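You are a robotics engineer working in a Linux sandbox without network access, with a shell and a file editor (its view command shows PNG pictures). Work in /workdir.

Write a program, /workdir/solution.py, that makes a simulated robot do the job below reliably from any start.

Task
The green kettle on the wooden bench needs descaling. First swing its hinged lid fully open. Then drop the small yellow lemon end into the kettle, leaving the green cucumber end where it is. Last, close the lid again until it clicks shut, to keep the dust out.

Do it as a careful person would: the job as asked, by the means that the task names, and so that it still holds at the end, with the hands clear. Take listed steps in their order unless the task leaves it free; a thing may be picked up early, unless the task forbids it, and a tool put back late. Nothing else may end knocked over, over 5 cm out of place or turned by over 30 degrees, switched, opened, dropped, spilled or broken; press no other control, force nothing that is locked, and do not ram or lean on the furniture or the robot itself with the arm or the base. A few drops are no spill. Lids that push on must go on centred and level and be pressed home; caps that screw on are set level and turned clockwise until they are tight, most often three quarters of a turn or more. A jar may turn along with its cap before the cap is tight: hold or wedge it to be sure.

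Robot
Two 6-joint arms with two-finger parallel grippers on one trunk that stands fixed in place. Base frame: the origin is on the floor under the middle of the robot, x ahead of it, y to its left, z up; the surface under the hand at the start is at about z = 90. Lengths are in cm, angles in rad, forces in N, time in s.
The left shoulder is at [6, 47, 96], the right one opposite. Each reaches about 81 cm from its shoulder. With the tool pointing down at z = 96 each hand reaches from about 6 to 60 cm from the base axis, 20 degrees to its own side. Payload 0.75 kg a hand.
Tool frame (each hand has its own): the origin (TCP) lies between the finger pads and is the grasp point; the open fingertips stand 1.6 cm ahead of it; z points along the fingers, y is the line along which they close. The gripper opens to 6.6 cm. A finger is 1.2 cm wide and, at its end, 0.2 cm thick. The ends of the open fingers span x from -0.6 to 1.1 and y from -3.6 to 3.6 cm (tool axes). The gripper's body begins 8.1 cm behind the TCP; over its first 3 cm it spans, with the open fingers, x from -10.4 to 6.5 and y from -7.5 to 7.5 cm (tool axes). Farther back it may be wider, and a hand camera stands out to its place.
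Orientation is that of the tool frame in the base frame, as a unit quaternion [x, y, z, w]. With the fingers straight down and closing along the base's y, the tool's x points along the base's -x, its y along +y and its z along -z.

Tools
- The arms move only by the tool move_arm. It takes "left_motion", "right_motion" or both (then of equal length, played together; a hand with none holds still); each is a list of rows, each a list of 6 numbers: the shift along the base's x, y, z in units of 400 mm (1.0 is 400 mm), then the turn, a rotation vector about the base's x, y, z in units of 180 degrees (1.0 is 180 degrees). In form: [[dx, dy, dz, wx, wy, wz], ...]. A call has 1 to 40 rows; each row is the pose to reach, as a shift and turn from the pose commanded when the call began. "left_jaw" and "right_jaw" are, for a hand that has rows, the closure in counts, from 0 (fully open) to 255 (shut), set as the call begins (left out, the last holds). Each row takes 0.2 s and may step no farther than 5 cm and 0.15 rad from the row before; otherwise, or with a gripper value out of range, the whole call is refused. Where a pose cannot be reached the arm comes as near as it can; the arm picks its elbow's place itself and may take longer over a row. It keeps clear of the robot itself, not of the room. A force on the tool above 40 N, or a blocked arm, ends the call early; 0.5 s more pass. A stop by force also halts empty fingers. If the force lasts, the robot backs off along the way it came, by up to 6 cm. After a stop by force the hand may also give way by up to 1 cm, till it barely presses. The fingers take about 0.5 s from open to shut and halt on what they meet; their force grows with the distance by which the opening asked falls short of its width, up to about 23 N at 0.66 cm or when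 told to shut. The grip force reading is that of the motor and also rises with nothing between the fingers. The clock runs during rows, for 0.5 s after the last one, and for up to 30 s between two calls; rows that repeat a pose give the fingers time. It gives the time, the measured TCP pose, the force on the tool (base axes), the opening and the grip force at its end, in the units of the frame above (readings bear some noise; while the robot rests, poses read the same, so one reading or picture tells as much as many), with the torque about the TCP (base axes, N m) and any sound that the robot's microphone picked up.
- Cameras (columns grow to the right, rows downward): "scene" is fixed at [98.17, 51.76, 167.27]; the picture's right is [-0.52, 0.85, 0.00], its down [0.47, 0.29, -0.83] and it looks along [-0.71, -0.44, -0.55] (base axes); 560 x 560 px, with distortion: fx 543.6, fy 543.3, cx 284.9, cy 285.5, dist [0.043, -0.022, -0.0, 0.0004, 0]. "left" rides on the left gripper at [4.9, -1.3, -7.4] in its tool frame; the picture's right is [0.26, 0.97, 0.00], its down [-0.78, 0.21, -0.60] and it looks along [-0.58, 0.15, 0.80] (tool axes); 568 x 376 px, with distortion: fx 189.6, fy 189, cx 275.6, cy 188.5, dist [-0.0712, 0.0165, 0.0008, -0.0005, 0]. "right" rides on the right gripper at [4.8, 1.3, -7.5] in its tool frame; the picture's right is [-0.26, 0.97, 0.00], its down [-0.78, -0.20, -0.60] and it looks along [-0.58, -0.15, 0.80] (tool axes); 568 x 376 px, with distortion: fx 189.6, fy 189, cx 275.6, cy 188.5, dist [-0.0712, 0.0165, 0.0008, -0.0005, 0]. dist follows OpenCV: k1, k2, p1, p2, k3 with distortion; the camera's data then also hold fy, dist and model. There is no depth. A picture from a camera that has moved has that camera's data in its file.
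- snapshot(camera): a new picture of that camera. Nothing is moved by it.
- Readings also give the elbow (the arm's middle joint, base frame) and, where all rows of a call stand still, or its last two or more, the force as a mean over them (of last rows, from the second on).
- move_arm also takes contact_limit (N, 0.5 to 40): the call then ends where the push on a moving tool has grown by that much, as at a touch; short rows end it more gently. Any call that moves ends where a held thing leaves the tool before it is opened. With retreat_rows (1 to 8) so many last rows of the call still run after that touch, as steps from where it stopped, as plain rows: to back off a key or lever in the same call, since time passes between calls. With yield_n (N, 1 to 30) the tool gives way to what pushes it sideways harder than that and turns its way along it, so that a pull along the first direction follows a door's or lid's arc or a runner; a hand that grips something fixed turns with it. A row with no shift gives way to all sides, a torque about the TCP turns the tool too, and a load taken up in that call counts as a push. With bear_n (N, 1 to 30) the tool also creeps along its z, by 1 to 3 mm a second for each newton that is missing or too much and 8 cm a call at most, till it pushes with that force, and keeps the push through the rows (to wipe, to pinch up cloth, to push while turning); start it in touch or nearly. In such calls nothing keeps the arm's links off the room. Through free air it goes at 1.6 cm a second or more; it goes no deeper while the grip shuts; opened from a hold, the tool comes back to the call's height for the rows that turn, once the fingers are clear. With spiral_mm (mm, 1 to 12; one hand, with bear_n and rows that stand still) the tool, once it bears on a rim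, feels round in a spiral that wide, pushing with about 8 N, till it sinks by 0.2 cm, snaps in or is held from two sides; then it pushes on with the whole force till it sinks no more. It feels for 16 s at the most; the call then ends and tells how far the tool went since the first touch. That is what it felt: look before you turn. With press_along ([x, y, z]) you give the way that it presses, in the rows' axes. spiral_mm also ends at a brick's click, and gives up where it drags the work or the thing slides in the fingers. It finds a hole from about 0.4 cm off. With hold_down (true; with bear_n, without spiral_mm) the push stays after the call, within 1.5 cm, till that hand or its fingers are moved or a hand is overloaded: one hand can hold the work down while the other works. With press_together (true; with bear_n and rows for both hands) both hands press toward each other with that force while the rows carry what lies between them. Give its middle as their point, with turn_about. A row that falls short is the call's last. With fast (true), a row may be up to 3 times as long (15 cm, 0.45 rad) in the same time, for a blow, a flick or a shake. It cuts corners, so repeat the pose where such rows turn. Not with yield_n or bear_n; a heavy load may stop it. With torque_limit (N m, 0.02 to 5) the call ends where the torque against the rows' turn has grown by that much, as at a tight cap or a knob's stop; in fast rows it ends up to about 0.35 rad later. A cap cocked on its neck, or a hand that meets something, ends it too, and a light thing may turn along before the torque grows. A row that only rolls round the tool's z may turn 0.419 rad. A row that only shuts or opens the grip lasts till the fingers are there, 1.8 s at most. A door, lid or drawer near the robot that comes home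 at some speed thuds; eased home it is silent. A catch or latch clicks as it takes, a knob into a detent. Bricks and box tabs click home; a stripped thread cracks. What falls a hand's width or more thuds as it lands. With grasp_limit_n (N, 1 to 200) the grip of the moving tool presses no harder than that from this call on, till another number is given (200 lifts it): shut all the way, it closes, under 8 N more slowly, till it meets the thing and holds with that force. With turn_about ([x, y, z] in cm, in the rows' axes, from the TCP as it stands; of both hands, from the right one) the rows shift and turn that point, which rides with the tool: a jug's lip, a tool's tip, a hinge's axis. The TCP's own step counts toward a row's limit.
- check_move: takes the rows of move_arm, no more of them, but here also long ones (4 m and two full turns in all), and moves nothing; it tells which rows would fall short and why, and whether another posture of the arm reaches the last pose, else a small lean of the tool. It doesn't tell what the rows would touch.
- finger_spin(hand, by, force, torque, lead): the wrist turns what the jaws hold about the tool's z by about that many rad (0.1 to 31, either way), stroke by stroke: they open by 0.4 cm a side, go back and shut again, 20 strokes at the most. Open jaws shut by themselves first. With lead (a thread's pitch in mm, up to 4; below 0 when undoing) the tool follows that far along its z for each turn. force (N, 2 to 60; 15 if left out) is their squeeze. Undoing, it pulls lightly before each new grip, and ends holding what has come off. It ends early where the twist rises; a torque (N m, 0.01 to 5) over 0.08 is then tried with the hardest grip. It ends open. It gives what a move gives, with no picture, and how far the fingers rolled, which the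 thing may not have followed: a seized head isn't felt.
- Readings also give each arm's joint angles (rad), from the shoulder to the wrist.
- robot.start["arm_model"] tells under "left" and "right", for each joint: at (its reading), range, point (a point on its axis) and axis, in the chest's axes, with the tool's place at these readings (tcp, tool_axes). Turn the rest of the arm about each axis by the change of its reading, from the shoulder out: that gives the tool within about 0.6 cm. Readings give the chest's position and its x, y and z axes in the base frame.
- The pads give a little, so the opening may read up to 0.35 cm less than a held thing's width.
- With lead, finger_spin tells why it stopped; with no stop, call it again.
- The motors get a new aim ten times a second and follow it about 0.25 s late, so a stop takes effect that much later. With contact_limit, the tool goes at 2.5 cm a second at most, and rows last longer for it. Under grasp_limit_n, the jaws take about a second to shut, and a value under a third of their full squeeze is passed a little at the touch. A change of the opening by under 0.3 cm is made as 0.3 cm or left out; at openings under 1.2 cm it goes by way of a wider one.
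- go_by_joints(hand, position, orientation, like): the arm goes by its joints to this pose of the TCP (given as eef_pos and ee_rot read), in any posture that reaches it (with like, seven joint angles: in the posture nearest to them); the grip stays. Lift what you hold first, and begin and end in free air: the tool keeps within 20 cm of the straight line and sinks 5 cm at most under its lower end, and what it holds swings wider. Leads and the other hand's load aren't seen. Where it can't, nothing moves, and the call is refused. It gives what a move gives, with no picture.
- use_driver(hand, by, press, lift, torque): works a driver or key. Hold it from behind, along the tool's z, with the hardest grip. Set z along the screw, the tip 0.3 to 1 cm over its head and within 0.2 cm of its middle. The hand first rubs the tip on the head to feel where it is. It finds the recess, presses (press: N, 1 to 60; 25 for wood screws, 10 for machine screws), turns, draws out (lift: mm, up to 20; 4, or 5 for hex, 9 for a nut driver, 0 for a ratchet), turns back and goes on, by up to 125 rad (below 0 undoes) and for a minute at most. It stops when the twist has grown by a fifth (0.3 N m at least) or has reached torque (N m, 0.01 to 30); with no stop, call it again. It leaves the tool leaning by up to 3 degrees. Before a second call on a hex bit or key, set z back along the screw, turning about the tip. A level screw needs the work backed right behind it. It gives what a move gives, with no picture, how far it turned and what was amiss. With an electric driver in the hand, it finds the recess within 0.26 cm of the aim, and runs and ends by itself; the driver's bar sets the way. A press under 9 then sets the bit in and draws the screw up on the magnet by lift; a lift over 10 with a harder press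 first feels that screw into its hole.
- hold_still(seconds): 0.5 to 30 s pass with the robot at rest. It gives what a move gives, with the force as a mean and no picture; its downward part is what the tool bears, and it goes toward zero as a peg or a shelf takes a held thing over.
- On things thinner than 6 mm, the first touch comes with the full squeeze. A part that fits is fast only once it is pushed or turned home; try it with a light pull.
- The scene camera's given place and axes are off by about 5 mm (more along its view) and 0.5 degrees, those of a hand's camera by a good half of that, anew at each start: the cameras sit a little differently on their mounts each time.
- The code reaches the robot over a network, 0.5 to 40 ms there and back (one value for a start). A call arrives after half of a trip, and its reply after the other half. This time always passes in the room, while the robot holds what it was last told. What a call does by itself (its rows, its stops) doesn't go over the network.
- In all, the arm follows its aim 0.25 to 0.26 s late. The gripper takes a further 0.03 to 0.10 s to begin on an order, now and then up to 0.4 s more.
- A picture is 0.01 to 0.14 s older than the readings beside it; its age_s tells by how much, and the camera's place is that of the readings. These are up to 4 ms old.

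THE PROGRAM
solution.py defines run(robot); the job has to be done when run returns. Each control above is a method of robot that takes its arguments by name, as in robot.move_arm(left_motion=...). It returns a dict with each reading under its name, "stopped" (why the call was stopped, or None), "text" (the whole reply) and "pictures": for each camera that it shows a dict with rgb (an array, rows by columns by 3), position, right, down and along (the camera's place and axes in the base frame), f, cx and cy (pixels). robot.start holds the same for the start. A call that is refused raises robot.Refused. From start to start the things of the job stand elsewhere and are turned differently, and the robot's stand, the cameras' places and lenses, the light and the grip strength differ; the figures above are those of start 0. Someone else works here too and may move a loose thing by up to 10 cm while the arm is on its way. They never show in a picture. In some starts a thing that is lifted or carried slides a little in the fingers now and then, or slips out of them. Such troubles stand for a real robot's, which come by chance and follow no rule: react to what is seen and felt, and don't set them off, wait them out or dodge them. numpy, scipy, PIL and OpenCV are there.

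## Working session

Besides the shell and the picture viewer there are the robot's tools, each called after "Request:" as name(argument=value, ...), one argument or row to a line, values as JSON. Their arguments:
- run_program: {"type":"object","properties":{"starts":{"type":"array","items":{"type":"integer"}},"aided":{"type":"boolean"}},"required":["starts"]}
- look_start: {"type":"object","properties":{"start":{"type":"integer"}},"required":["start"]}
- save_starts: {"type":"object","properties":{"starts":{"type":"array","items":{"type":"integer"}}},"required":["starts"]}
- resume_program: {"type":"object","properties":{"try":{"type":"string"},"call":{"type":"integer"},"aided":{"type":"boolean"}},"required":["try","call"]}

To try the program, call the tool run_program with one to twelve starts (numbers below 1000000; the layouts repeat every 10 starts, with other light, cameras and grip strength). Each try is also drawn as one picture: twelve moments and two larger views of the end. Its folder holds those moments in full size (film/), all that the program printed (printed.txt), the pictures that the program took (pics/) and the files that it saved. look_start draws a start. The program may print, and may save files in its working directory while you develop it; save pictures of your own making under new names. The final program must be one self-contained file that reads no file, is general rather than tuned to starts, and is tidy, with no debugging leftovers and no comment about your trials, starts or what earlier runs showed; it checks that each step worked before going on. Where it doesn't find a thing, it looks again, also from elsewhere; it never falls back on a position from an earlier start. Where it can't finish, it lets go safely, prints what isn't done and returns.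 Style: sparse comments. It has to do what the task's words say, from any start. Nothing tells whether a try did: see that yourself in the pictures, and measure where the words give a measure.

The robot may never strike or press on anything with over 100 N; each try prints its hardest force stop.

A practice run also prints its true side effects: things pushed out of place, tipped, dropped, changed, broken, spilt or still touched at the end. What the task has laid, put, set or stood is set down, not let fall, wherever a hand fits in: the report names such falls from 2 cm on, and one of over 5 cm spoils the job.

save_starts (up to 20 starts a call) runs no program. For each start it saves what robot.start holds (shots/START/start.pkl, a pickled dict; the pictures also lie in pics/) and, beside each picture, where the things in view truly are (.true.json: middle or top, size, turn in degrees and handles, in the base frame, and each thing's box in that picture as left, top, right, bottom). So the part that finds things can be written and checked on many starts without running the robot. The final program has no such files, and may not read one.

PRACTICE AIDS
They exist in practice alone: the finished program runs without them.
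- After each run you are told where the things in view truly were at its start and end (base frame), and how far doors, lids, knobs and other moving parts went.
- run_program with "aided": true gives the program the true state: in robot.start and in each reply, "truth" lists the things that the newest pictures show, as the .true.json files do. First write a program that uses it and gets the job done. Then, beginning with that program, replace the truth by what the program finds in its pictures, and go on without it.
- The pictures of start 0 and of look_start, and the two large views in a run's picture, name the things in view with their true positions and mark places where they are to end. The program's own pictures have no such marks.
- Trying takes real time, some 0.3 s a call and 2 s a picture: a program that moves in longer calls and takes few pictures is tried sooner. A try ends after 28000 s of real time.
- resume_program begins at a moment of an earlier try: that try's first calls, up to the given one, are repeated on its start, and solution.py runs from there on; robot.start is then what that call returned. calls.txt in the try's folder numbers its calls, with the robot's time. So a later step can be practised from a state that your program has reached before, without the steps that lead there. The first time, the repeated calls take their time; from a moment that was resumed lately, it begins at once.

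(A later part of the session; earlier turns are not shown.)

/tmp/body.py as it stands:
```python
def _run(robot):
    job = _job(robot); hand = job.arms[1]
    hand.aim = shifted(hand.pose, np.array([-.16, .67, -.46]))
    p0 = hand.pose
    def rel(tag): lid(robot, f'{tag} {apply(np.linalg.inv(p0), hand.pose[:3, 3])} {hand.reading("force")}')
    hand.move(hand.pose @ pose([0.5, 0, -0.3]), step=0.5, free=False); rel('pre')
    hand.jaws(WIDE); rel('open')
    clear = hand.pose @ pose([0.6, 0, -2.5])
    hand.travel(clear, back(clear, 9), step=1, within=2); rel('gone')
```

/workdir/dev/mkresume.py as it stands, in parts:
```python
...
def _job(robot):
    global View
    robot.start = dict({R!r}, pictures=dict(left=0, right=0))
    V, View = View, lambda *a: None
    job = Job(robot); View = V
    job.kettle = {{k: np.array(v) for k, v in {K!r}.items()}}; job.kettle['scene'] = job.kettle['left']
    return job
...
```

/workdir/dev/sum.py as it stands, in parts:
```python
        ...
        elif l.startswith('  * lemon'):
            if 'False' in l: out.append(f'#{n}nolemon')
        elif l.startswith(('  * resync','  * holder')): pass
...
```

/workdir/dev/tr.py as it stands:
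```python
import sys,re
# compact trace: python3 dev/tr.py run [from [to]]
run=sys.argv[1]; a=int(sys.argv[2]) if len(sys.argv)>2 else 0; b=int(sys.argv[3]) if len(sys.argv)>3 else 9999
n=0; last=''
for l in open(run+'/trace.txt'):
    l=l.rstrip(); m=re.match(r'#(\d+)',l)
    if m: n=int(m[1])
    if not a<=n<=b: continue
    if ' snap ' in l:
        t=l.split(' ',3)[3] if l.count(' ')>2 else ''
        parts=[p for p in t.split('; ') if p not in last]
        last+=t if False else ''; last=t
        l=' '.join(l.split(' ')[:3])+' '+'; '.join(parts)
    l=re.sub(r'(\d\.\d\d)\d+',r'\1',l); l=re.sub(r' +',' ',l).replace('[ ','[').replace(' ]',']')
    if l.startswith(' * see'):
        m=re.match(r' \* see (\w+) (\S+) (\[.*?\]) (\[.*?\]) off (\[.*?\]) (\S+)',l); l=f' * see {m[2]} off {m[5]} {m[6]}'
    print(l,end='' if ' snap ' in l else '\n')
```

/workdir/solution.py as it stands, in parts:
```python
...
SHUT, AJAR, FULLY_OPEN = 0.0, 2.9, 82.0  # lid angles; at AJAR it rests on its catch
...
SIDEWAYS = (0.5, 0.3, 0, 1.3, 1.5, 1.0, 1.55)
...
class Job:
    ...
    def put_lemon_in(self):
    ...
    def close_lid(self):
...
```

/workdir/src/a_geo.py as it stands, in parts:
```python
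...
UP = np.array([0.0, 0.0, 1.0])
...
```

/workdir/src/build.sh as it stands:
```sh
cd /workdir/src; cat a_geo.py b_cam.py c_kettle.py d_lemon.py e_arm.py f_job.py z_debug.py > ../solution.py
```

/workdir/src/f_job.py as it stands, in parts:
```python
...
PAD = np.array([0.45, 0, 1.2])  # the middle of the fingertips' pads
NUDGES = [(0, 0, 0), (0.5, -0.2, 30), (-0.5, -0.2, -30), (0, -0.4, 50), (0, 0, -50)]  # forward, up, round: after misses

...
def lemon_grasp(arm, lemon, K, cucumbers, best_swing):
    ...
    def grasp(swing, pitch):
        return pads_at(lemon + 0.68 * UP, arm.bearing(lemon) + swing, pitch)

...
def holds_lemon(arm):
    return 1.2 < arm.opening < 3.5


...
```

```bash
cd /workdir; sed -i "s/if 'False' in l: out.append/if l.split()[3]=='False': out.append/" dev/sum.py; python3 dev/tr.py runs/028_start18 1 40 | cut -c1-200; grep -h "\* knob" runs/02[0-8]_*/trace.txt -H | sed 's/runs.//;s/.trace.txt//' | awk '{print}' | cut -c1-70 | tail -60; cat dev/mkresume.py
```

```text
#1 snap scene  * search scene 0.0 0.74
#2 go_b l [47.83 55.15 123.25] F [1. 1. 8.] op 6.6
#3 go_b l [54.94 42.18 132.66] F [0. -2. 2.] op 6.6
#4 go_b l [45.22 26.57 120.6] F [1. 0. 5.] op 6.6
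#5 go_b l [41.5 20.62 120.35] F [3. 0. 6.] op 6.6
#6 snap left  * see 0.0 off [-2. -0.26 -3.17] 0.62/0.62
#7 go_b r [38.39 -28.46 115.84] F [2. -1. 7.] op 6.6
#8 go_b r [41.6 -12.96 120.31] F [2. -0. 7.] op 6.6
#9 snap right  * see 0.0 off [-0.53 0.26 1.11] 0.66/0.66
#10 snap right  * see 0.0 off [-0.05 -0.1 -0.13] 0.65/0.65
#11 move r [43.89 -0.73 117.15] F [-13. -12. -7.] op 6.6
#12 snap right  * see 0.0 off [-0.3 -0.11 -0.08] 0.52/0.52
#13 move r [39.6 3.96 113.98] F [-1. -3. 3.] op 0.0
#14 move r [39.73 4.07 114.6] F [2. 2. -4.] op 0.0
#15 move r [39.68 4.09 110.84] F [3. 2. 6.] op 0.0
#16 move r [39.62 4.1 110.7] F [-1. -1. 23.] op 0.0
 * holder [-6.53 0.11 19.54]
#17 move l [45.79 13.33 117.08] F [-20. 7. -7.] op 6.6
#18 snap left  * see 0.0 off [0.28 -0.25 0.54] 0.57/0.57
#19 move l [44.08 5.22 113.11] F [6. -1. 5.] op 6.6
#20 snap left  * see 0.0 off [-0.17 -0.38 0.87] 0.46/0.46
#21 move l [43.32 1.97 111.78] F [-18. 13. -4.] op 3.8
#22 move l [43.35 1.94 110.4] F [7. -2. 14.] op 3.75
#23 move l [43.26 1.92 110.48] F [6. -1. 13.] op 1.84
 * knob [0.78 0.07 -0.16] 1.84
#24 move l [43.25 1.9 110.5] F [-9. 7. -5.] op 1.84
 * pull 10 0.1 1.84
#25 move l [43.24 1.89 110.51] F [-12. 9. -9.] op 1.84
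 * pull 12 0.2 1.84
#26 move l [43.33 1.86 110.89] F [-4. 7. -8.] op 1.84
 * pull 14 3.0 1.84
#27 move l [44.22 1.8 112.39] F [-18. 9. -3.] op 1.84
 * ease to 2
#28 move l [44.68 1.77 113.51] F [-19. 11. -4.] op 1.91
#29 move l [47.26 1.55 115.36] F [-2. 4. 1.] op 1.84
 * swing 40 41.5 55.56 1.84
#30 move l [50.8 1.33 116.17] F [-27. 15. -8.] op 1.84
 * swing 65 68.5 57.33 1.84
#31 move l [52.81 1.23 115.98] F [-27. 17. -8.] op 1.84
 * swing 79.0 83.6 58.21 1.84
#32 move l [53.02 1.14 115.93] F [-30. 20. -8.] op 1.77
 * swing 82.0 85.2 58.35 1.77
#33 move l [53.36 1.03 115.93] F [-30. 20. -8.] op 1.59
 * swing 85.0 87.6 58.56 1.59
#34 move l [53.48 1.02 115.91] F [-30. 15. -4.] op 1.54
#35 move l [53.76 1.23 115.77] F [-19. 10. -3.] op 6.6
#36 move l [55.84 12.45 113.65] F [28. -9. 0.] op 6.6
#37 move r [39.73 4.1 113.73] F [-1. -0. -9.] op 0.0
#38 move r [36.23 -9.84 116.58] F [11. 11. 5.] op 0.0
#39 move l [39.27 19.16 119.94] F [14. -3. 7.] op 6.6
#40 snap left  * see 82.0 off [0.71 0.63 -1.42] 0.68/0.68
020_start11:  * knob [ 0.43 -0.1  -0.28] 1.94
020_start13:  * knob [-0.5   0.33 -0.02] 1.84
020_start15:  * knob [ 0.47  0.19 -0.15] 1.79
020_start16:  * knob [ 0.27  0.   -0.17] 1.76
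020_start17:  * knob [-0.48 -0.09  0.1 ] 1.89
020_start18:  * knob [ 1.25  0.45 -0.11] 1.7
020_start19:  * knob [-0.16  0.26 -0.1 ] 1.9
020_start20:  * knob [ 0.22 -0.24  0.04] 1.79
020_start21:  * knob [ 0.43 -0.02 -0.18] 1.84
020_start22:  * knob [ 0.55  0.19 -0.07] 1.78
021_start23:  * knob [ 0.34  0.28 -0.24] 1.81
021_start23:  * knob [ 0.01  0.53 -0.15] 1.92
021_start24:  * knob [ 0.13  0.22 -0.11] 1.85
021_start25:  * knob [0.05 0.28 0.03] 1.87
021_start26:  * knob [-0.48 -0.12  0.06] 1.82
021_start27:  * knob [-0.25 -0.1   0.03] 1.89
021_start30:  * knob [ 0.34  0.06 -0.29] 1.88
022_start18:  * knob [ 0.82  0.03 -0.  ] 1.82
022_start24:  * knob [-0.02  0.17 -0.04] 1.87
022_start27:  * knob [-0.04 -0.16 -0.01] 1.81
022_start32:  * knob [ 0.13 -0.11 -0.15] 1.82
023_start23:  * knob [ 0.11  0.05 -0.05] 1.79
023_start23:  * knob [-0.2   0.3  -0.11] 1.79
023_start23:  * knob [-0.26  0.35 -0.  ] 1.82
023_start23:  * knob [-0.13  0.38  0.08] 1.79
023_start23:  * knob [-0.28  0.4  -0.07] 1.83
023_start23:  * knob [-0.34  0.47 -0.2 ] 1.85
023_start23:  * knob [-0.27  0.34 -0.07] 1.85
023_start23:  * knob [-0.39  0.28 -0.05] 1.85
023_start30:  * knob [ 0.32 -0.1  -0.17] 1.85
023_start30:  * knob [ 0.73 -0.18 -0.16] 1.86
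023_start35:  * knob [ 0.2   0.13 -0.06] 1.81
023_start36:  * knob [ 0.37 -0.28 -0.15] 1.82
027_start1040:  * knob [ 0.16 -0.13 -0.04] 1.86
027_start10939:  * knob [ 0.23  0.05 -0.06] 1.82
027_start2151:  * knob [ 0.03  0.02 -0.09] 1.87
027_start3262:  * knob [ 0.06 -0.08 -0.1 ] 1.83
027_start4373:  * knob [ 0.22  0.4  -0.23] 1.8
027_start5484:  * knob [ 0.17  0.26 -0.13] 1.79
027_start6595:  * knob [ 0.26  0.21 -0.13] 1.83
027_start7606:  * knob [ 0.05 -0.06 -0.14] 1.8
027_start8717:  * knob [-0.17 -0.16  0.05] 1.82
027_start9828:  * knob [ 0.67  0.02 -0.01] 1.91
028_start18:  * knob [ 0.78  0.07 -0.16] 1.84
028_start30:  * knob [ 0.34 -0.07 -0.13] 1.83
028_start35:  * knob [0.14 0.14 0.01] 1.81
028_start36:  * knob [0.1  0.01 0.05] 1.77
028_start9828:  * knob [ 0.68 -0.   -0.04] 1.91
# mkresume.py run call body.py : solution.py = library + body, with the arms' state as it was after that call
import sys,pickle,subprocess,re
run,n,body=sys.argv[1],int(sys.argv[2]),sys.argv[3]
subprocess.run(['sh','/workdir/src/build.sh'])
st=pickle.load(open('/workdir/shots/0/start.pkl','rb'))
kept,log=pickle.load(open(f'/workdir/runs/{run}/kept.pkl','rb'))
R={}
for m,k,a,r in log:
    if m<=n: R.update({x:y for x,y in r.items() if x!='truth'})
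import numpy as np
R={k:(np.asarray(v).tolist() if isinstance(v,np.ndarray) else v) for k,v in R.items()}
R['arm_model']=st['arm_model']
K={name:K.tolist() for m,name,K,l in kept if m<=n}
E=[[float(x) for x in re.findall(r'-?\d+\.\d*',l)] for l in open(f'/workdir/runs/{run}/trace.txt') if l.startswith('  * mount')]
open('/workdir/solution.py','a').write(f'''
_E = {E!r}
def mount_error(*a): return np.array(_E.pop(0))
def _job(robot):
    global View
    robot.start = dict({R!r}, pictures=dict(left=0, right=0))
    V, View = View, lambda *a: None
    job = Job(robot); View = V
    job.kettle = {{k: np.array(v) for k, v in {K!r}.items()}}; job.kettle['scene'] = job.kettle['left']
    return job
def lid(robot, tag=''):
    T = robot.snapshot(camera='scene')['truth']
    print(tag, [(t.get('now'), t['centre'], t.get('yaw')) for t in T if t['name'] in ('kettle lid', 'kettle')])
'''+open(body).read())
```

```bash
cd /workdir; cat > dev/b_lem.py <<'E'
def _run(robot):
    job = _job(robot); job.lid = FULLY_OPEN
    job.arms[1].posture = SIDEWAYS
    job.put_lemon_in(); job.close_lid()
E
python3 dev/tr.py runs/027_start9828 36 50 | cut -c1-150; sed -n 64,68p runs/027_start9828/calls.txt | cut -c1-150; python3 dev/mkresume.py 027_start9828 66 dev/b_lem.py; tail -8 solution.py | cut -c1-200
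```

```text
#36 go_b l [54.86 12.43 115.3] F [-1. 0. 4.] op 6.61
#37 move r [39.31 4.12 115.08] F [-0. -0. -9.] op 0.0
 * resync True [-0.18 -29.02 0. -4.76 -10.82 4.26 10.74]
#38 go_b r [39.36 4.17 114.73] F [0. 0. 4.] op 0.0
#39 move r [35.85 -9.52 117.68] F [11. 11. 5.] op 0.0
#40 move l [39.63 19.29 119.53] F [17. -3. 6.] op 6.61
#41 snap left  * see 82.0 off [0.47 0.35 -1.4] 0.73/0.73
#42 snap scene #43 snap left #44 move r [40.55 -12.89 121.32] F [-14. -4. -8.] op 6.59
#45 snap right  * see 82.0 off [0.77 -0.03 -0.68] 0.64/0.64
#46 go_b l [44.55 26.8 119.2] F [-4. -0. 1.] op 6.61
#47 go_b l [56.11 39.26 126.71] F [16. -2. 3.] op 6.61
#48 go_b l [48.86 42.72 110.86] F [13. -3. 3.] op 6.61
#49 go_b l [34.55 14.88 110.8] F [10. -12. 6.] op 6.61
#50 snap left  * see 82.0 off [0.51 -1.22 3.05] 0.72/0.72
64 100.5 s move_arm
65 102.8 s move_arm
66 103.6 s go_by_joints
67 103.6 s snapshot
68 103.6 s snapshot
    return job
def lid(robot, tag=''):
    T = robot.snapshot(camera='scene')['truth']
    print(tag, [(t.get('now'), t['centre'], t.get('yaw')) for t in T if t['name'] in ('kettle lid', 'kettle')])
def _run(robot):
    job = _job(robot); job.lid = FULLY_OPEN
    job.arms[1].posture = SIDEWAYS
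    job.put_lemon_in(); job.close_lid()
```

Request:
resume_program(
  try="027_start9828",
  call=66,
)

```text
start 9828: the program ran to its end; ended at 189 s after 55 calls; force stops 1, the hardest at 40 N; side effects: none; picture: runs/029_start9828/film.png
truly, at the start (base frame, cm): kettle lid middle [46.6, 4.0, 109.9], turned to -0.0 degrees (shut 0.0, open 82.0); lemon end middle [38.6, 15.3, 90.9], turned -13.0 degrees; kettle middle [49.4, 4.0, 99.8], turned 0.0 degrees; cucumber end middle [31.1, 37.0, 90.9], turned 90.0 degrees; coffee bean tin middle [39.0, 66.0, 95.0], turned -90.0 degrees; pasta drying rack middle [37.0, -74.0, 105.0], turned 0.0 degrees; washed lettuce leaf middle [59.0, -47.6, 92.7], turned 7.0 degrees; kitchen scale tare button middle [56.4, 58.5, 91.9], slid to -0.0 (shut 0.0, open 0.2); washed lettuce leaf middle [59.0, -39.8, 92.7], turned 1.0 degrees; beech board middle [59.0, -40.0, 90.7], turned -90.0 degrees; washed lettuce leaf middle [59.0, -32.0, 92.7], turned -5.0 degrees; orange half middle [63.0, 43.0, 93.0], turned 90.0 degrees; orange half middle [63.0, 35.0, 93.0], turned 90.0 degrees; juice glass middle [59.0, 24.5, 94.8], turned -90.0 degrees; pasta dough piece middle [54.5, -20.5, 90.8], turned -95.0 degrees
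truly, at the end (base frame, cm): kettle lid middle [46.8, 3.7, 109.9], turned to -0.0 degrees (shut 0.0, open 82.0); lemon end middle [44.1, 1.6, 92.3], turned 34.0 degrees; kettle middle [49.6, 3.6, 99.8], turned -1.0 degrees; kettle switch middle [51.8, -6.1, 92.2], turned to 0.0 degrees (shut 0.0, open 14.0); pasta dough piece middle [54.5, -20.5, 90.8], turned -95.0 degrees; pasta dough piece middle [54.5, -10.0, 90.8], turned -86.0 degrees; cucumber end middle [31.1, 37.0, 90.9], turned 90.0 degrees; juice glass middle [59.0, 24.5, 94.8], turned -90.0 degrees; washed lettuce leaf middle [59.0, -32.0, 92.7], turned -5.0 degrees; ground beef ball middle [67.2, -12.0, 92.8], turned -97.0 degrees; ground beef ball middle [69.6, -16.6, 92.9], turned -103.0 degrees; lid middle [73.0, 24.5, 110.3], turned -90.0 degrees; washed lettuce leaf middle [59.0, -39.8, 92.7], turned 1.0 degrees; small plate middle [70.0, -13.0, 90.9], turned -90.0 degrees; ground beef ball middle [72.6, -12.3, 92.5], turned -78.0 degrees; orange half middle [63.0, 35.0, 93.0], turned 90.0 degrees
truly, parts that move: kettle lid turns from 0 (shut) to 82 (open) degrees: -0 at the start, -0 to 82 on the way, -0 at the end; kitchen scale tare button slides from 0 (shut) to 2 (open) mm: -0 at the start, -0 to -0 on the way, -0 at the end; citrus press ram slides from 0 (shut) to 94 (open) mm: 0 at the start, 0 to 0 on the way, 0 at the end; coffee mill wheel turns from 0 (shut) to 360 (open) degrees: -0 at the start, -0 to -0 on the way, -0 at the end; patty press handle turns from 0 (shut) to 104 (open) degrees: -0 at the start, -0 to -0 on the way, -0 at the end; kettle switch turns from 0 (shut) to 14 (open) degrees: 0 at the start, 0 to 0 on the way, 0 at the end
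```

```bash
cd /workdir; python3 dev/sum.py runs/029*; python3 dev/tr.py runs/029_start9828 1 28 | cut -c1-170; python3 dev/tr.py runs/028_start30 48 82 | cut -c1-170
```

```text
029_start9828 n=55 minmatch 0.48 minlead 9.00 | mount [0. 0.24 -0.08]; mount [0.16 -0.08 0.16]; grasp [-0.21 -0.15 0.04] 1.31; in hand 1.0; #23thud; inside 0.52; ajar angle 3.0; #50click; press 16; final angle 0.0 
#1 snap scene #2 snap left #3 snap right #4 snap right  * see 82.0 off [-0.05 0.03 -0.01] 0.65/0.65
#5 move l [34.78 14.09 115.22] F [11. -11. 8.] op 6.59
#6 snap left  * see 82.0 off [0.77 0.59 0.03] 0.70/0.70
#7 move l [29.74 17.05 104.31] F [10. -11. 4.] op 6.59
#8 snap left  * lemon False True [35.36 10.03 90.] [array([2.1, -2. , 0.])] []
#9 move l [33.28 11.64 98.2] F [-7. 12. -2.] op 6.59
#10 snap left  * lemon True True [37.47 8.03 90.] [array([-0.36, -1.02, -0.05])] []
#11 move l [35.04 8.66 94.53] F [-8. 12. -0.] op 6.59
#12 snap left  * lemon True True [37.11 7.01 89.95] [array([-0.17, -0.13, 0.16])] []
#13 move l [35.53 8.01 93.68] F [-9. 11. 1.] op 5.38
#14 move l [36.51 7.04 92.22] F [-10. 12. 4.] op 5.38
#15 move l [36.66 6.92 92.1] F [-5. 7. 3.] op 1.31
 * grasp [-0.21 -0.15 0.04] 1.31
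#16 snap left #17 move l [36.54 7.29 95.21] F [1. 0. -10.] op 1.31
#18 snap left  * in hand 1.0
#19 move l [38.63 10.72 113.32] F [-0. -1. -8.] op 1.31
#20 snap right  * see 82.0 off [0. 0.01 -0.] 0.65/0.65
#21 move l [44.64 4.11 113.67] F [-13. 15. -11.] op 1.31
#22 move l [44.63 3.83 112.09] F [12. -13. 8.] op 1.31
#23 move l [44.54 3.8 112.06] F [11. -13. 7.] op 4.41 ['heard: thud']
#24 move l [44.61 3.71 114.5] F [-15. 16. -11.] op 4.41
#25 move l [33.8 15.64 117.46] F [9. -12. 7.] op 4.41
#26 snap right  * see 82.0 off [-0. -0.01 0.01] 0.65/0.65
#27 move r [45.6 7.86 119.61] F [-11. -13. -8.] op 6.59
#28 snap right  * inside 0.52
#48 snap left  * see 82.0 off [0.32 -0.41 -0.1] 0.74/0.74
#49 move l [38.32 18.59 103.58] F [-1. -2. 7.] op 6.57
#50 snap left  * lemon False True [45.95 11.98 90.] [array([0.88, -0.9 , 0.])] []
#51 move l [45.06 16.35 97.96] F [-10. 4. -1.] op 6.57
#52 snap left  * lemon True True [46.83 11.08 90.] [array([-0.07, 0.46, -0.02])] []
#53 move l [45.85 14.05 94.56] F [-10. 6. 2.] op 6.57
#54 snap left  * lemon True True [46.76 11.54 89.98] [array([-0.1 , 0.02, 0.03])] []
#55 move l [45.98 13.28 93.61] F [-11. 8. 1.] op 5.38
#56 move l [46.59 12.04 91.86] F [-12. 8. 1.] op 5.38
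#57 move l [46.65 11.9 91.89] F [-10. 6. 1.] op 2.25
 * grasp [-0.07 0.1 0.07] 2.25
#58 snap left #59 move l [46.44 12.01 95.37] F [3. -4. 1.] op 0.0 stopped in row 4 (left hand): the held thing left the tool; the commanded pose is now the measured one
#60 snap left  * in hand 0.0
#61 move l [46.44 12.02 95.37] F [-1. -0. -0.] op 5.4
#62 move l [45.5 15.66 110.72] F [0. -2. -8.] op 5.4
 * resync True [-2.07 -28.72 0. 3.91 -3.24 3.85 3.79]
#63 go_b l [45.56 15.7 110.52] F [1. 0. 6.] op 5.4
#64 snap scene #65 snap right  * see 82.0 off [0.04 0. 0.01] 0.67/0.67
#66 move l [35.61 10.71 115.6] F [10. -11. 6.] op 6.59
#67 snap left  * see 82.0 off [0.19 -0.04 0.] 0.72/0.72
#68 move l [41.47 20.01 103.19] F [-4. 1. 0.] op 6.59
#69 snap left  * lemon False True [46.33 11.08 90.] [array([0.8 , -0.44, 0.])] []
#70 move l [46.28 16.1 97.88] F [-13. 4. -2.] op 6.59
#71 snap left  * lemon True True [47.13 10.64 90.] [array([0.07, 0.12, -0.03])] []
#72 move l [46.72 13.36 94.5] F [-11. 8. 2.] op 6.59
#73 snap left  * lemon True True [47.2 10.76 89.97] [array([-0.07, -0.07, 0.02])] []
#74 move l [46.95 11.97 93.43] F [-12. 8. 1.] op 5.4
#75 move l [47.23 10.56 91.82] F [-13. 9. 2.] op 5.39
#76 move l [47.28 10.48 91.76] F [-7. 6. 3.] op 2.67
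 * grasp [-0.17 0.12 0.04] 2.67
#77 snap left #78 move l [47.07 10.65 94.9] F [3. -2. -7.] op 2.69
#79 snap left  * in hand 0.85
#80 move l [39.02 6.85 113.56] F [2. 1. -9.] op 2.69
#81 snap right  * see 82.0 off [0.03 0.03 -0.04] 0.67/0.67
#82 move l [44.59 -0.22 113.91] F [-11. 14. -8.] op 2.69
```

View /workdir/runs/029_start9828/film.png

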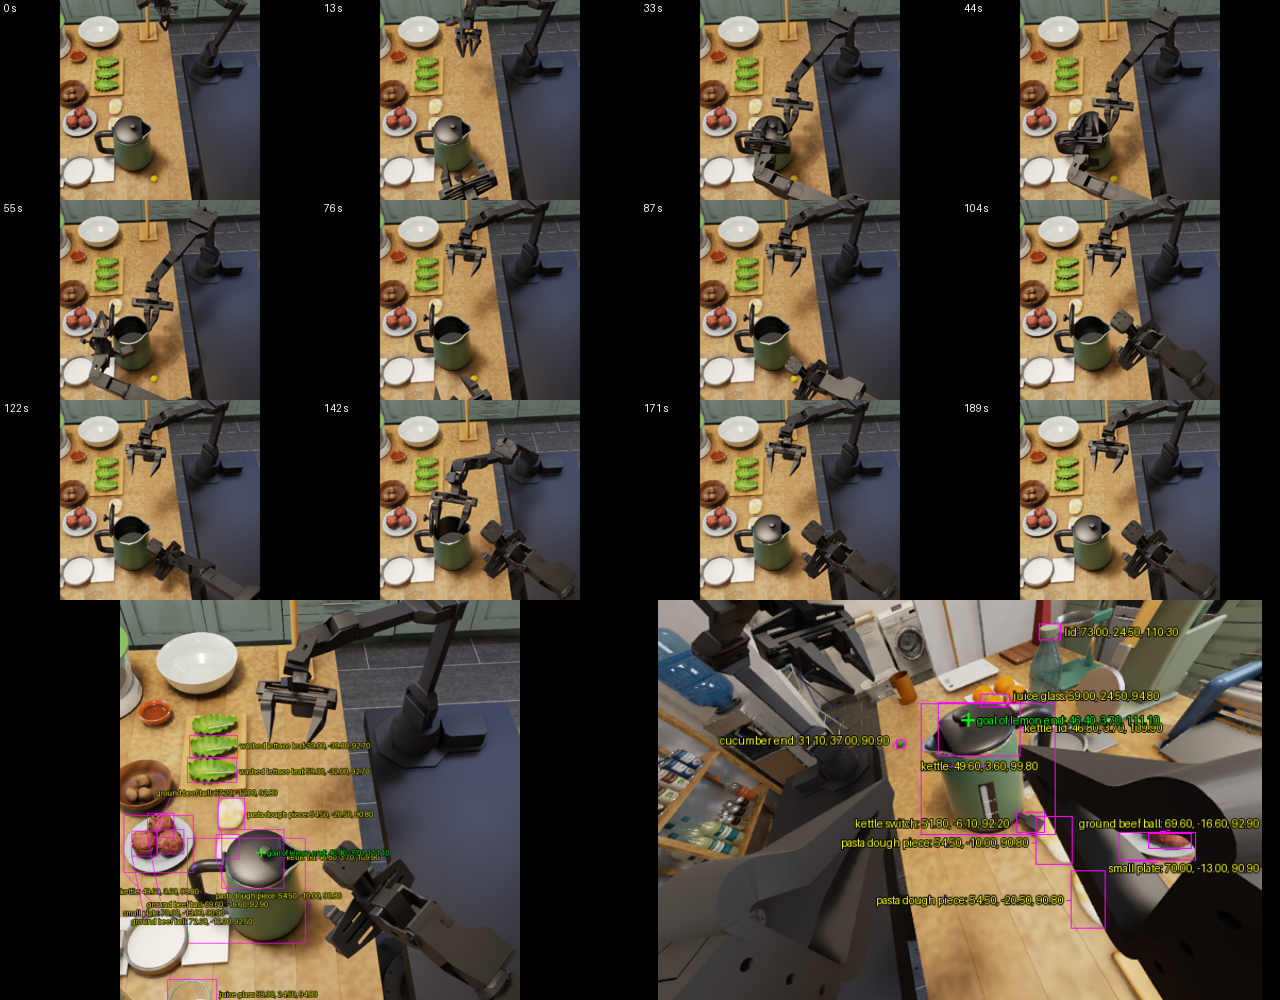

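```bash
cd /workdir; grep -h "left the tool" runs/*/trace.txt | cut -c1-75 | head -30; python3 dev/lemgrip.py runs/027* runs/028* runs/023_start3[056] runs/022_start{18,24,27,32}
```

```text
#38 move r [ 54.96   1.5  116.07] F [17. 10.  6.] op 0.0 stopped in row 5 (
#24 move l [ 43.27  -2.72 113.24] F [-5.  4. -2.] op 0.0 stopped in row 2 (
#134 move l [ 44.12  -1.47 115.22] F [ 4. -4.  4.] op 0.0 stopped in row 5 
#106 move l [ 44.95   3.98 116.29] F [-3.  2. -3.] op 0.0 stopped in row 4 
#62 move l [30.29 10.57 96.  ] F [-1.  1. -1.] op 0.0 stopped in row 5 (lef
#166 move l [ 40.     9.47 106.44] F [ 5. -4.  4.] op 0.0 stopped in row 7 
#63 move l [38.07 15.12 95.58] F [-0. -1. -1.] op 1.03 stopped in row 5 (le
#152 move l [37.52  5.97 95.61] F [-1.  4. -1.] op 0.0 stopped in row 5 (le
#175 move l [ 42.86   1.08 113.68] F [ 6. -8.  8.] op 0.0 stopped in row 4 
#114 move l [35.74 28.15 96.18] F [-4.  4. -3.] op 0.54 stopped in row 4 (l
#96 move l [ 38.78   6.95 109.02] F [ 2. -3.  3.] op 0.0 stopped in row 8 (
#117 move l [ 38.4    6.9  104.39] F [ 1. -2.  3.] op 0.0 stopped in row 6 
#105 move l [27.99 16.34 94.45] F [ 1. -2.  2.] op 0.44 stopped in row 5 (l
#63 move l [ 37.86  12.56 104.54] F [ 3. -5.  5.] op 0.29 stopped in row 5 
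#59 move l [46.44 12.01 95.37] F [ 3. -4.  1.] op 0.0 stopped in row 4 (lef
start1040 57 pad - lemon (fwd, left, up) by view: [ 0.04 -0.21  1.14] [-0.13 -0.07  0.96] [0.23 0.04 0.71] [0.09 0.03 0.74] 2.69 pitch 50
start10939 58 pad - lemon (fwd, left, up) by view: [-0.16  0.12  0.58] [ 0.06 -0.09  0.42] [ 0.12 -0.21  0.47] [ 0.03 -0.06  0.55] 2.67 pitch 65
start2151 67 pad - lemon (fwd, left, up) by view: [-0.12 -0.89  0.66] [ 0.16 -0.4   0.49] [ 0.17 -0.13  0.57] [0.1  0.04 0.75] 2.58 pitch 65
start3262 57 pad - lemon (fwd, left, up) by view: [-0.17  0.37  0.85] [0.06 0.08 0.59] [ 0.04 -0.09  0.61] [-0.11 -0.11  0.72] 2.62 pitch 65
start4373 57 pad - lemon (fwd, left, up) by view: [ 0.36 -0.3   0.68] [ 0.41 -0.15  0.66] [ 0.43 -0.01  0.71] [0.2  0.02 0.77] 2.62 pitch 65
start5484 56 pad - lemon (fwd, left, up) by view: [-0.07  0.17  0.67] [-0.09 -0.23  0.67] [-0.09 -0.41  0.56] [-0.67 -0.2   0.85] 2.59 pitch 65
start6595 60 pad - lemon (fwd, left, up) by view: [-0.16  1.21  0.69] [-0.    0.75  0.6 ] [0.14 0.51 0.54] [0.13 0.05 0.63] 2.75 pitch 65
start7606 57 pad - lemon (fwd, left, up) by view: [-0.44  0.29  0.39] [-0.05  0.2   0.39] [0.12 0.12 0.47] [-0.11 -0.12  0.74] 2.68 pitch 65
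start8717 59 pad - lemon (fwd, left, up) by view: [ 0.29 -0.19  0.87] [0.18 0.01 0.86] [0.19 0.16 0.81] [-0.05 -0.03  0.9 ] 2.48 pitch 65
start9828 60 pad - lemon (fwd, left, up) by view: [ 0.38 -1.41  1.16] [ 0.48 -0.34  0.99] [0.39 0.12 0.96] [0.14 0.04 0.97] 2.41 pitch 59
start18 58 pad - lemon (fwd, left, up) by view: [-0.1  -1.26  1.08] [ 0.06 -0.68  1.12] [ 0.16 -0.19  1.04] [-0.13  0.03  0.94] 2.51 pitch 60
start30 58 pad - lemon (fwd, left, up) by view: [-0.47  0.05  0.75] [0.03 0.01 0.72] [0.12 0.1  0.66] [-0.75 -0.03  0.76] 2.25 pitch 50
start30 77 pad - lemon (fwd, left, up) by view: [0.55 0.1  0.61] [0.67 0.04 0.61] [0.65 0.12 0.56] [ 0.35 -0.05  0.63] 2.67 pitch 50
start35 59 pad - lemon (fwd, left, up) by view: [-0.05  0.61  0.49] [0.21 0.28 0.4 ] [0.27 0.06 0.44] [ 0.25 -0.02  0.63] 2.75 pitch 65
start36 55 pad - lemon (fwd, left, up) by view: [-0.87  0.02  1.21] [-0.18 -0.08  0.78] [ 0.06 -0.16  0.77] [ 0.26 -0.06  0.78] 2.73 pitch 65
start9828 60 pad - lemon (fwd, left, up) by view: [ 0.41 -1.66  1.14] [ 0.46 -0.64  1.03] [ 0.48 -0.13  0.88] [0.05 0.04 1.  ] 2.47 pitch 59
start30 127 pad - lemon (fwd, left, up) by view: [ 0.1  -0.11  0.68] [ 0.33 -0.04  0.64] [0.29 0.04 0.71] [ 0.21 -0.    0.74] 2.7 pitch 50
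start30 151 pad - lemon (fwd, left, up) by view: [ 0.62 -0.06  0.52] [0.57 0.2  0.56] [0.56 0.24 0.66] [0.42 0.06 0.75] 2.72 pitch 50
start30 170 pad - lemon (fwd, left, up) by view: [ 1.24 -0.22  0.15] [ 0.96 -0.19  0.42] [ 0.98 -0.12  0.48] [0.86 0.03 0.62] 2.72 pitch 50
start30 194 pad - lemon (fwd, left, up) by view: [ 1.2  -0.11  0.14] [ 1.08 -0.05  0.32] [ 0.97 -0.    0.44] [ 0.62 -0.01  0.62] 2.76 pitch 49
start35 113 pad - lemon (fwd, left, up) by view: [0.08 0.8  0.33] [0.22 0.48 0.4 ] [0.29 0.26 0.43] [ 0.29 -0.02  0.59] 2.86 pitch 65
start35 135 pad - lemon (fwd, left, up) by view: [0.26 0.86 0.48] [0.52 0.57 0.37] [0.57 0.35 0.44] [0.57 0.   0.6 ] 2.83 pitch 65
start36 71 pad - lemon (fwd, left, up) by view: [-1.07 -0.35  1.29] [-0.35 -0.45  0.89] [ 0.01 -0.53  0.7 ] [-0.   -0.1   0.84] 2.86 pitch 65
start36 93 pad - lemon (fwd, left, up) by view: [-0.46  0.33  0.84] [0.08 0.2  0.64] [0.36 0.11 0.64] [0.58 0.01 0.63] 2.76 pitch 60
start36 114 pad - lemon (fwd, left, up) by view: [0.11 0.65 0.16] [0.35 0.46 0.39] [0.5  0.36 0.54] [ 0.24 -0.06  0.77] 2.76 pitch 50
start36 135 pad - lemon (fwd, left, up) by view: [-0.29  0.27  0.49] [0.2  0.14 0.51] [0.35 0.02 0.58] [0.34 0.02 0.68] 2.73 pitch 55
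start18 62 pad - lemon (fwd, left, up) by view: [-0.44 -1.31  1.21] [-0.11 -0.49  1.07] [0.02 0.06 0.94] [-0.03  0.11  0.83] 2.65 pitch 60
start18 81 pad - lemon (fwd, left, up) by view: [ 0.02 -1.08  1.16] [ 0.46 -0.25  1.04] [0.58 0.26 0.88] [0.6  0.11 0.91] 2.67 pitch 60
start24 58 pad - lemon (fwd, left, up) by view: [-0.17  0.48  0.8 ] [-0.13  0.01  0.89] [-0.17 -0.21  0.79] [-0.56 -0.11  0.95] 2.68 pitch 65
start27 62 pad - lemon (fwd, left, up) by view: [ 0.36 -0.14  0.99] [0.39 0.07 0.88] [0.33 0.14 0.91] [ 0.25 -0.04  0.93] 2.52 pitch 64
start32 63 pad - lemon (fwd, left, up) by view: [-0.06  0.14  0.6 ] [ 0.09 -0.15  0.55] [ 0.07 -0.31  0.59] [-0.02 -0.07  0.61] 2.74 pitch 65
```

View /tmp/m.png

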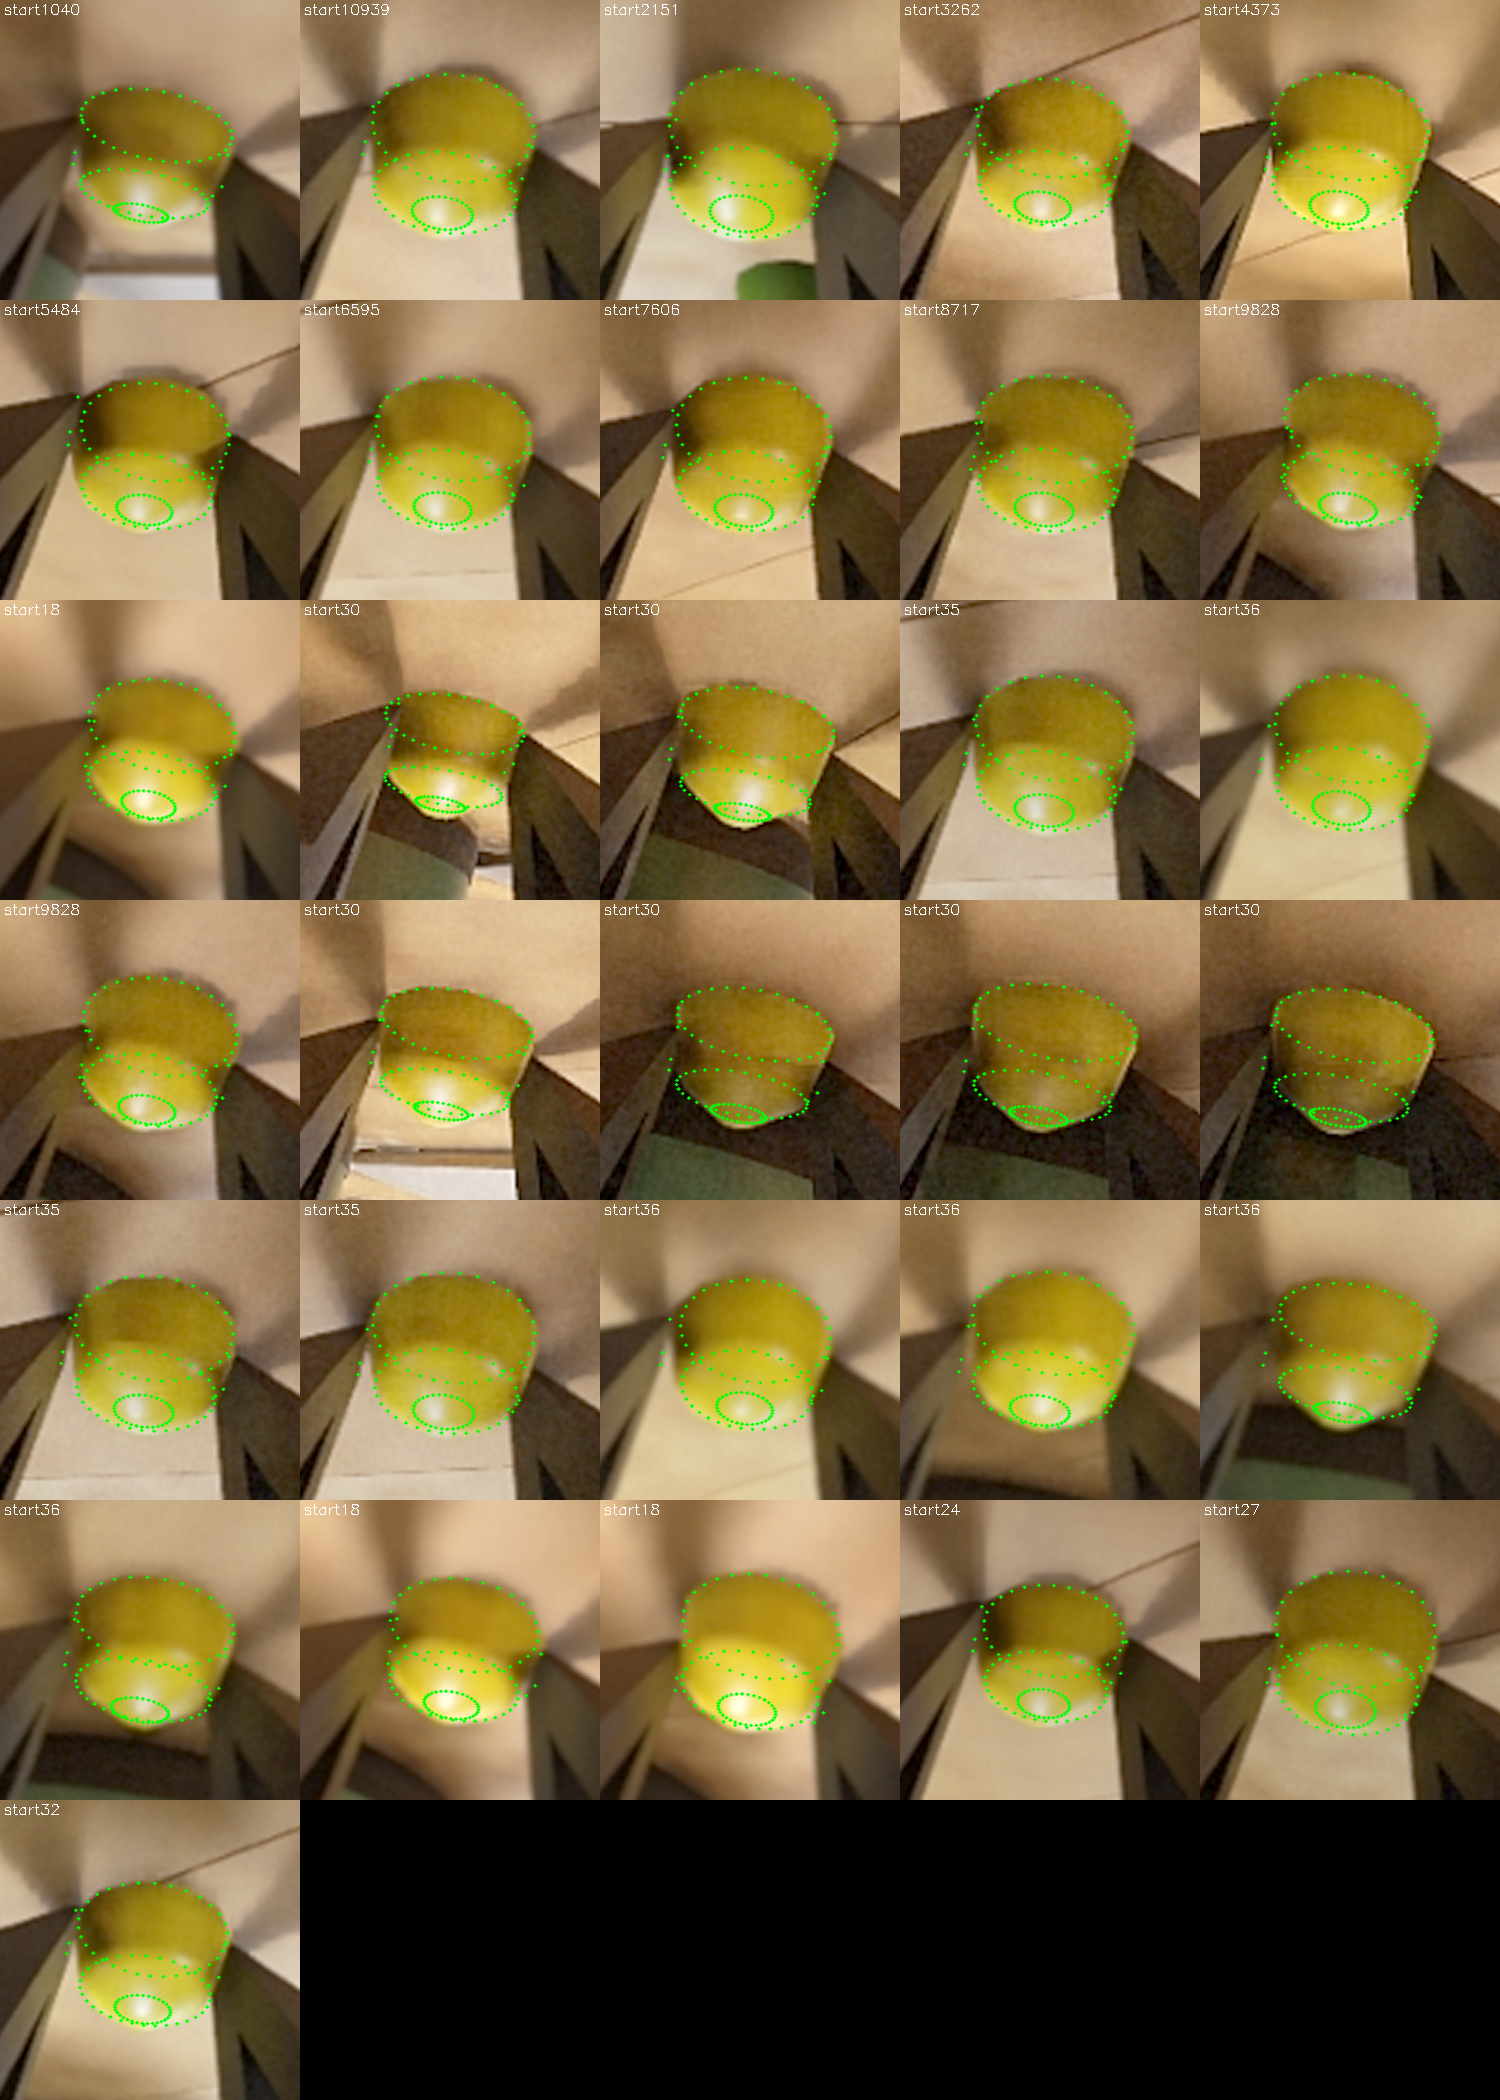

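```bash
cd /workdir; python3 - <<'E'
p='src/f_job.py'; s=open(p).read()
s=s.replace('''NUDGES = [(0, 0, 0), (0.5, -0.2, 30), (-0.5, -0.2, -30), (0, -0.4, 50), (0, 0, -50)]  # forward, up, round: after misses''',
'''# Forward, up and round (degrees) for each attempt at the lemon end; pads short of its middle squeeze it out.
NUDGES = [(0.35, 0, 0), (0.7, -0.1, 30), (-0.1, -0.1, -30), (0.35, -0.3, 50), (0.35, 0.2, -50)]''')
s=s.replace('lemon + 0.68 * UP','lemon + 0.56 * UP')
s=s.replace('return 1.2 < arm.opening < 3.5','return 0.8 < arm.opening < 3.5')
open(p,'w').write(s)
E
sh src/build.sh
```

```text
(no output)
```

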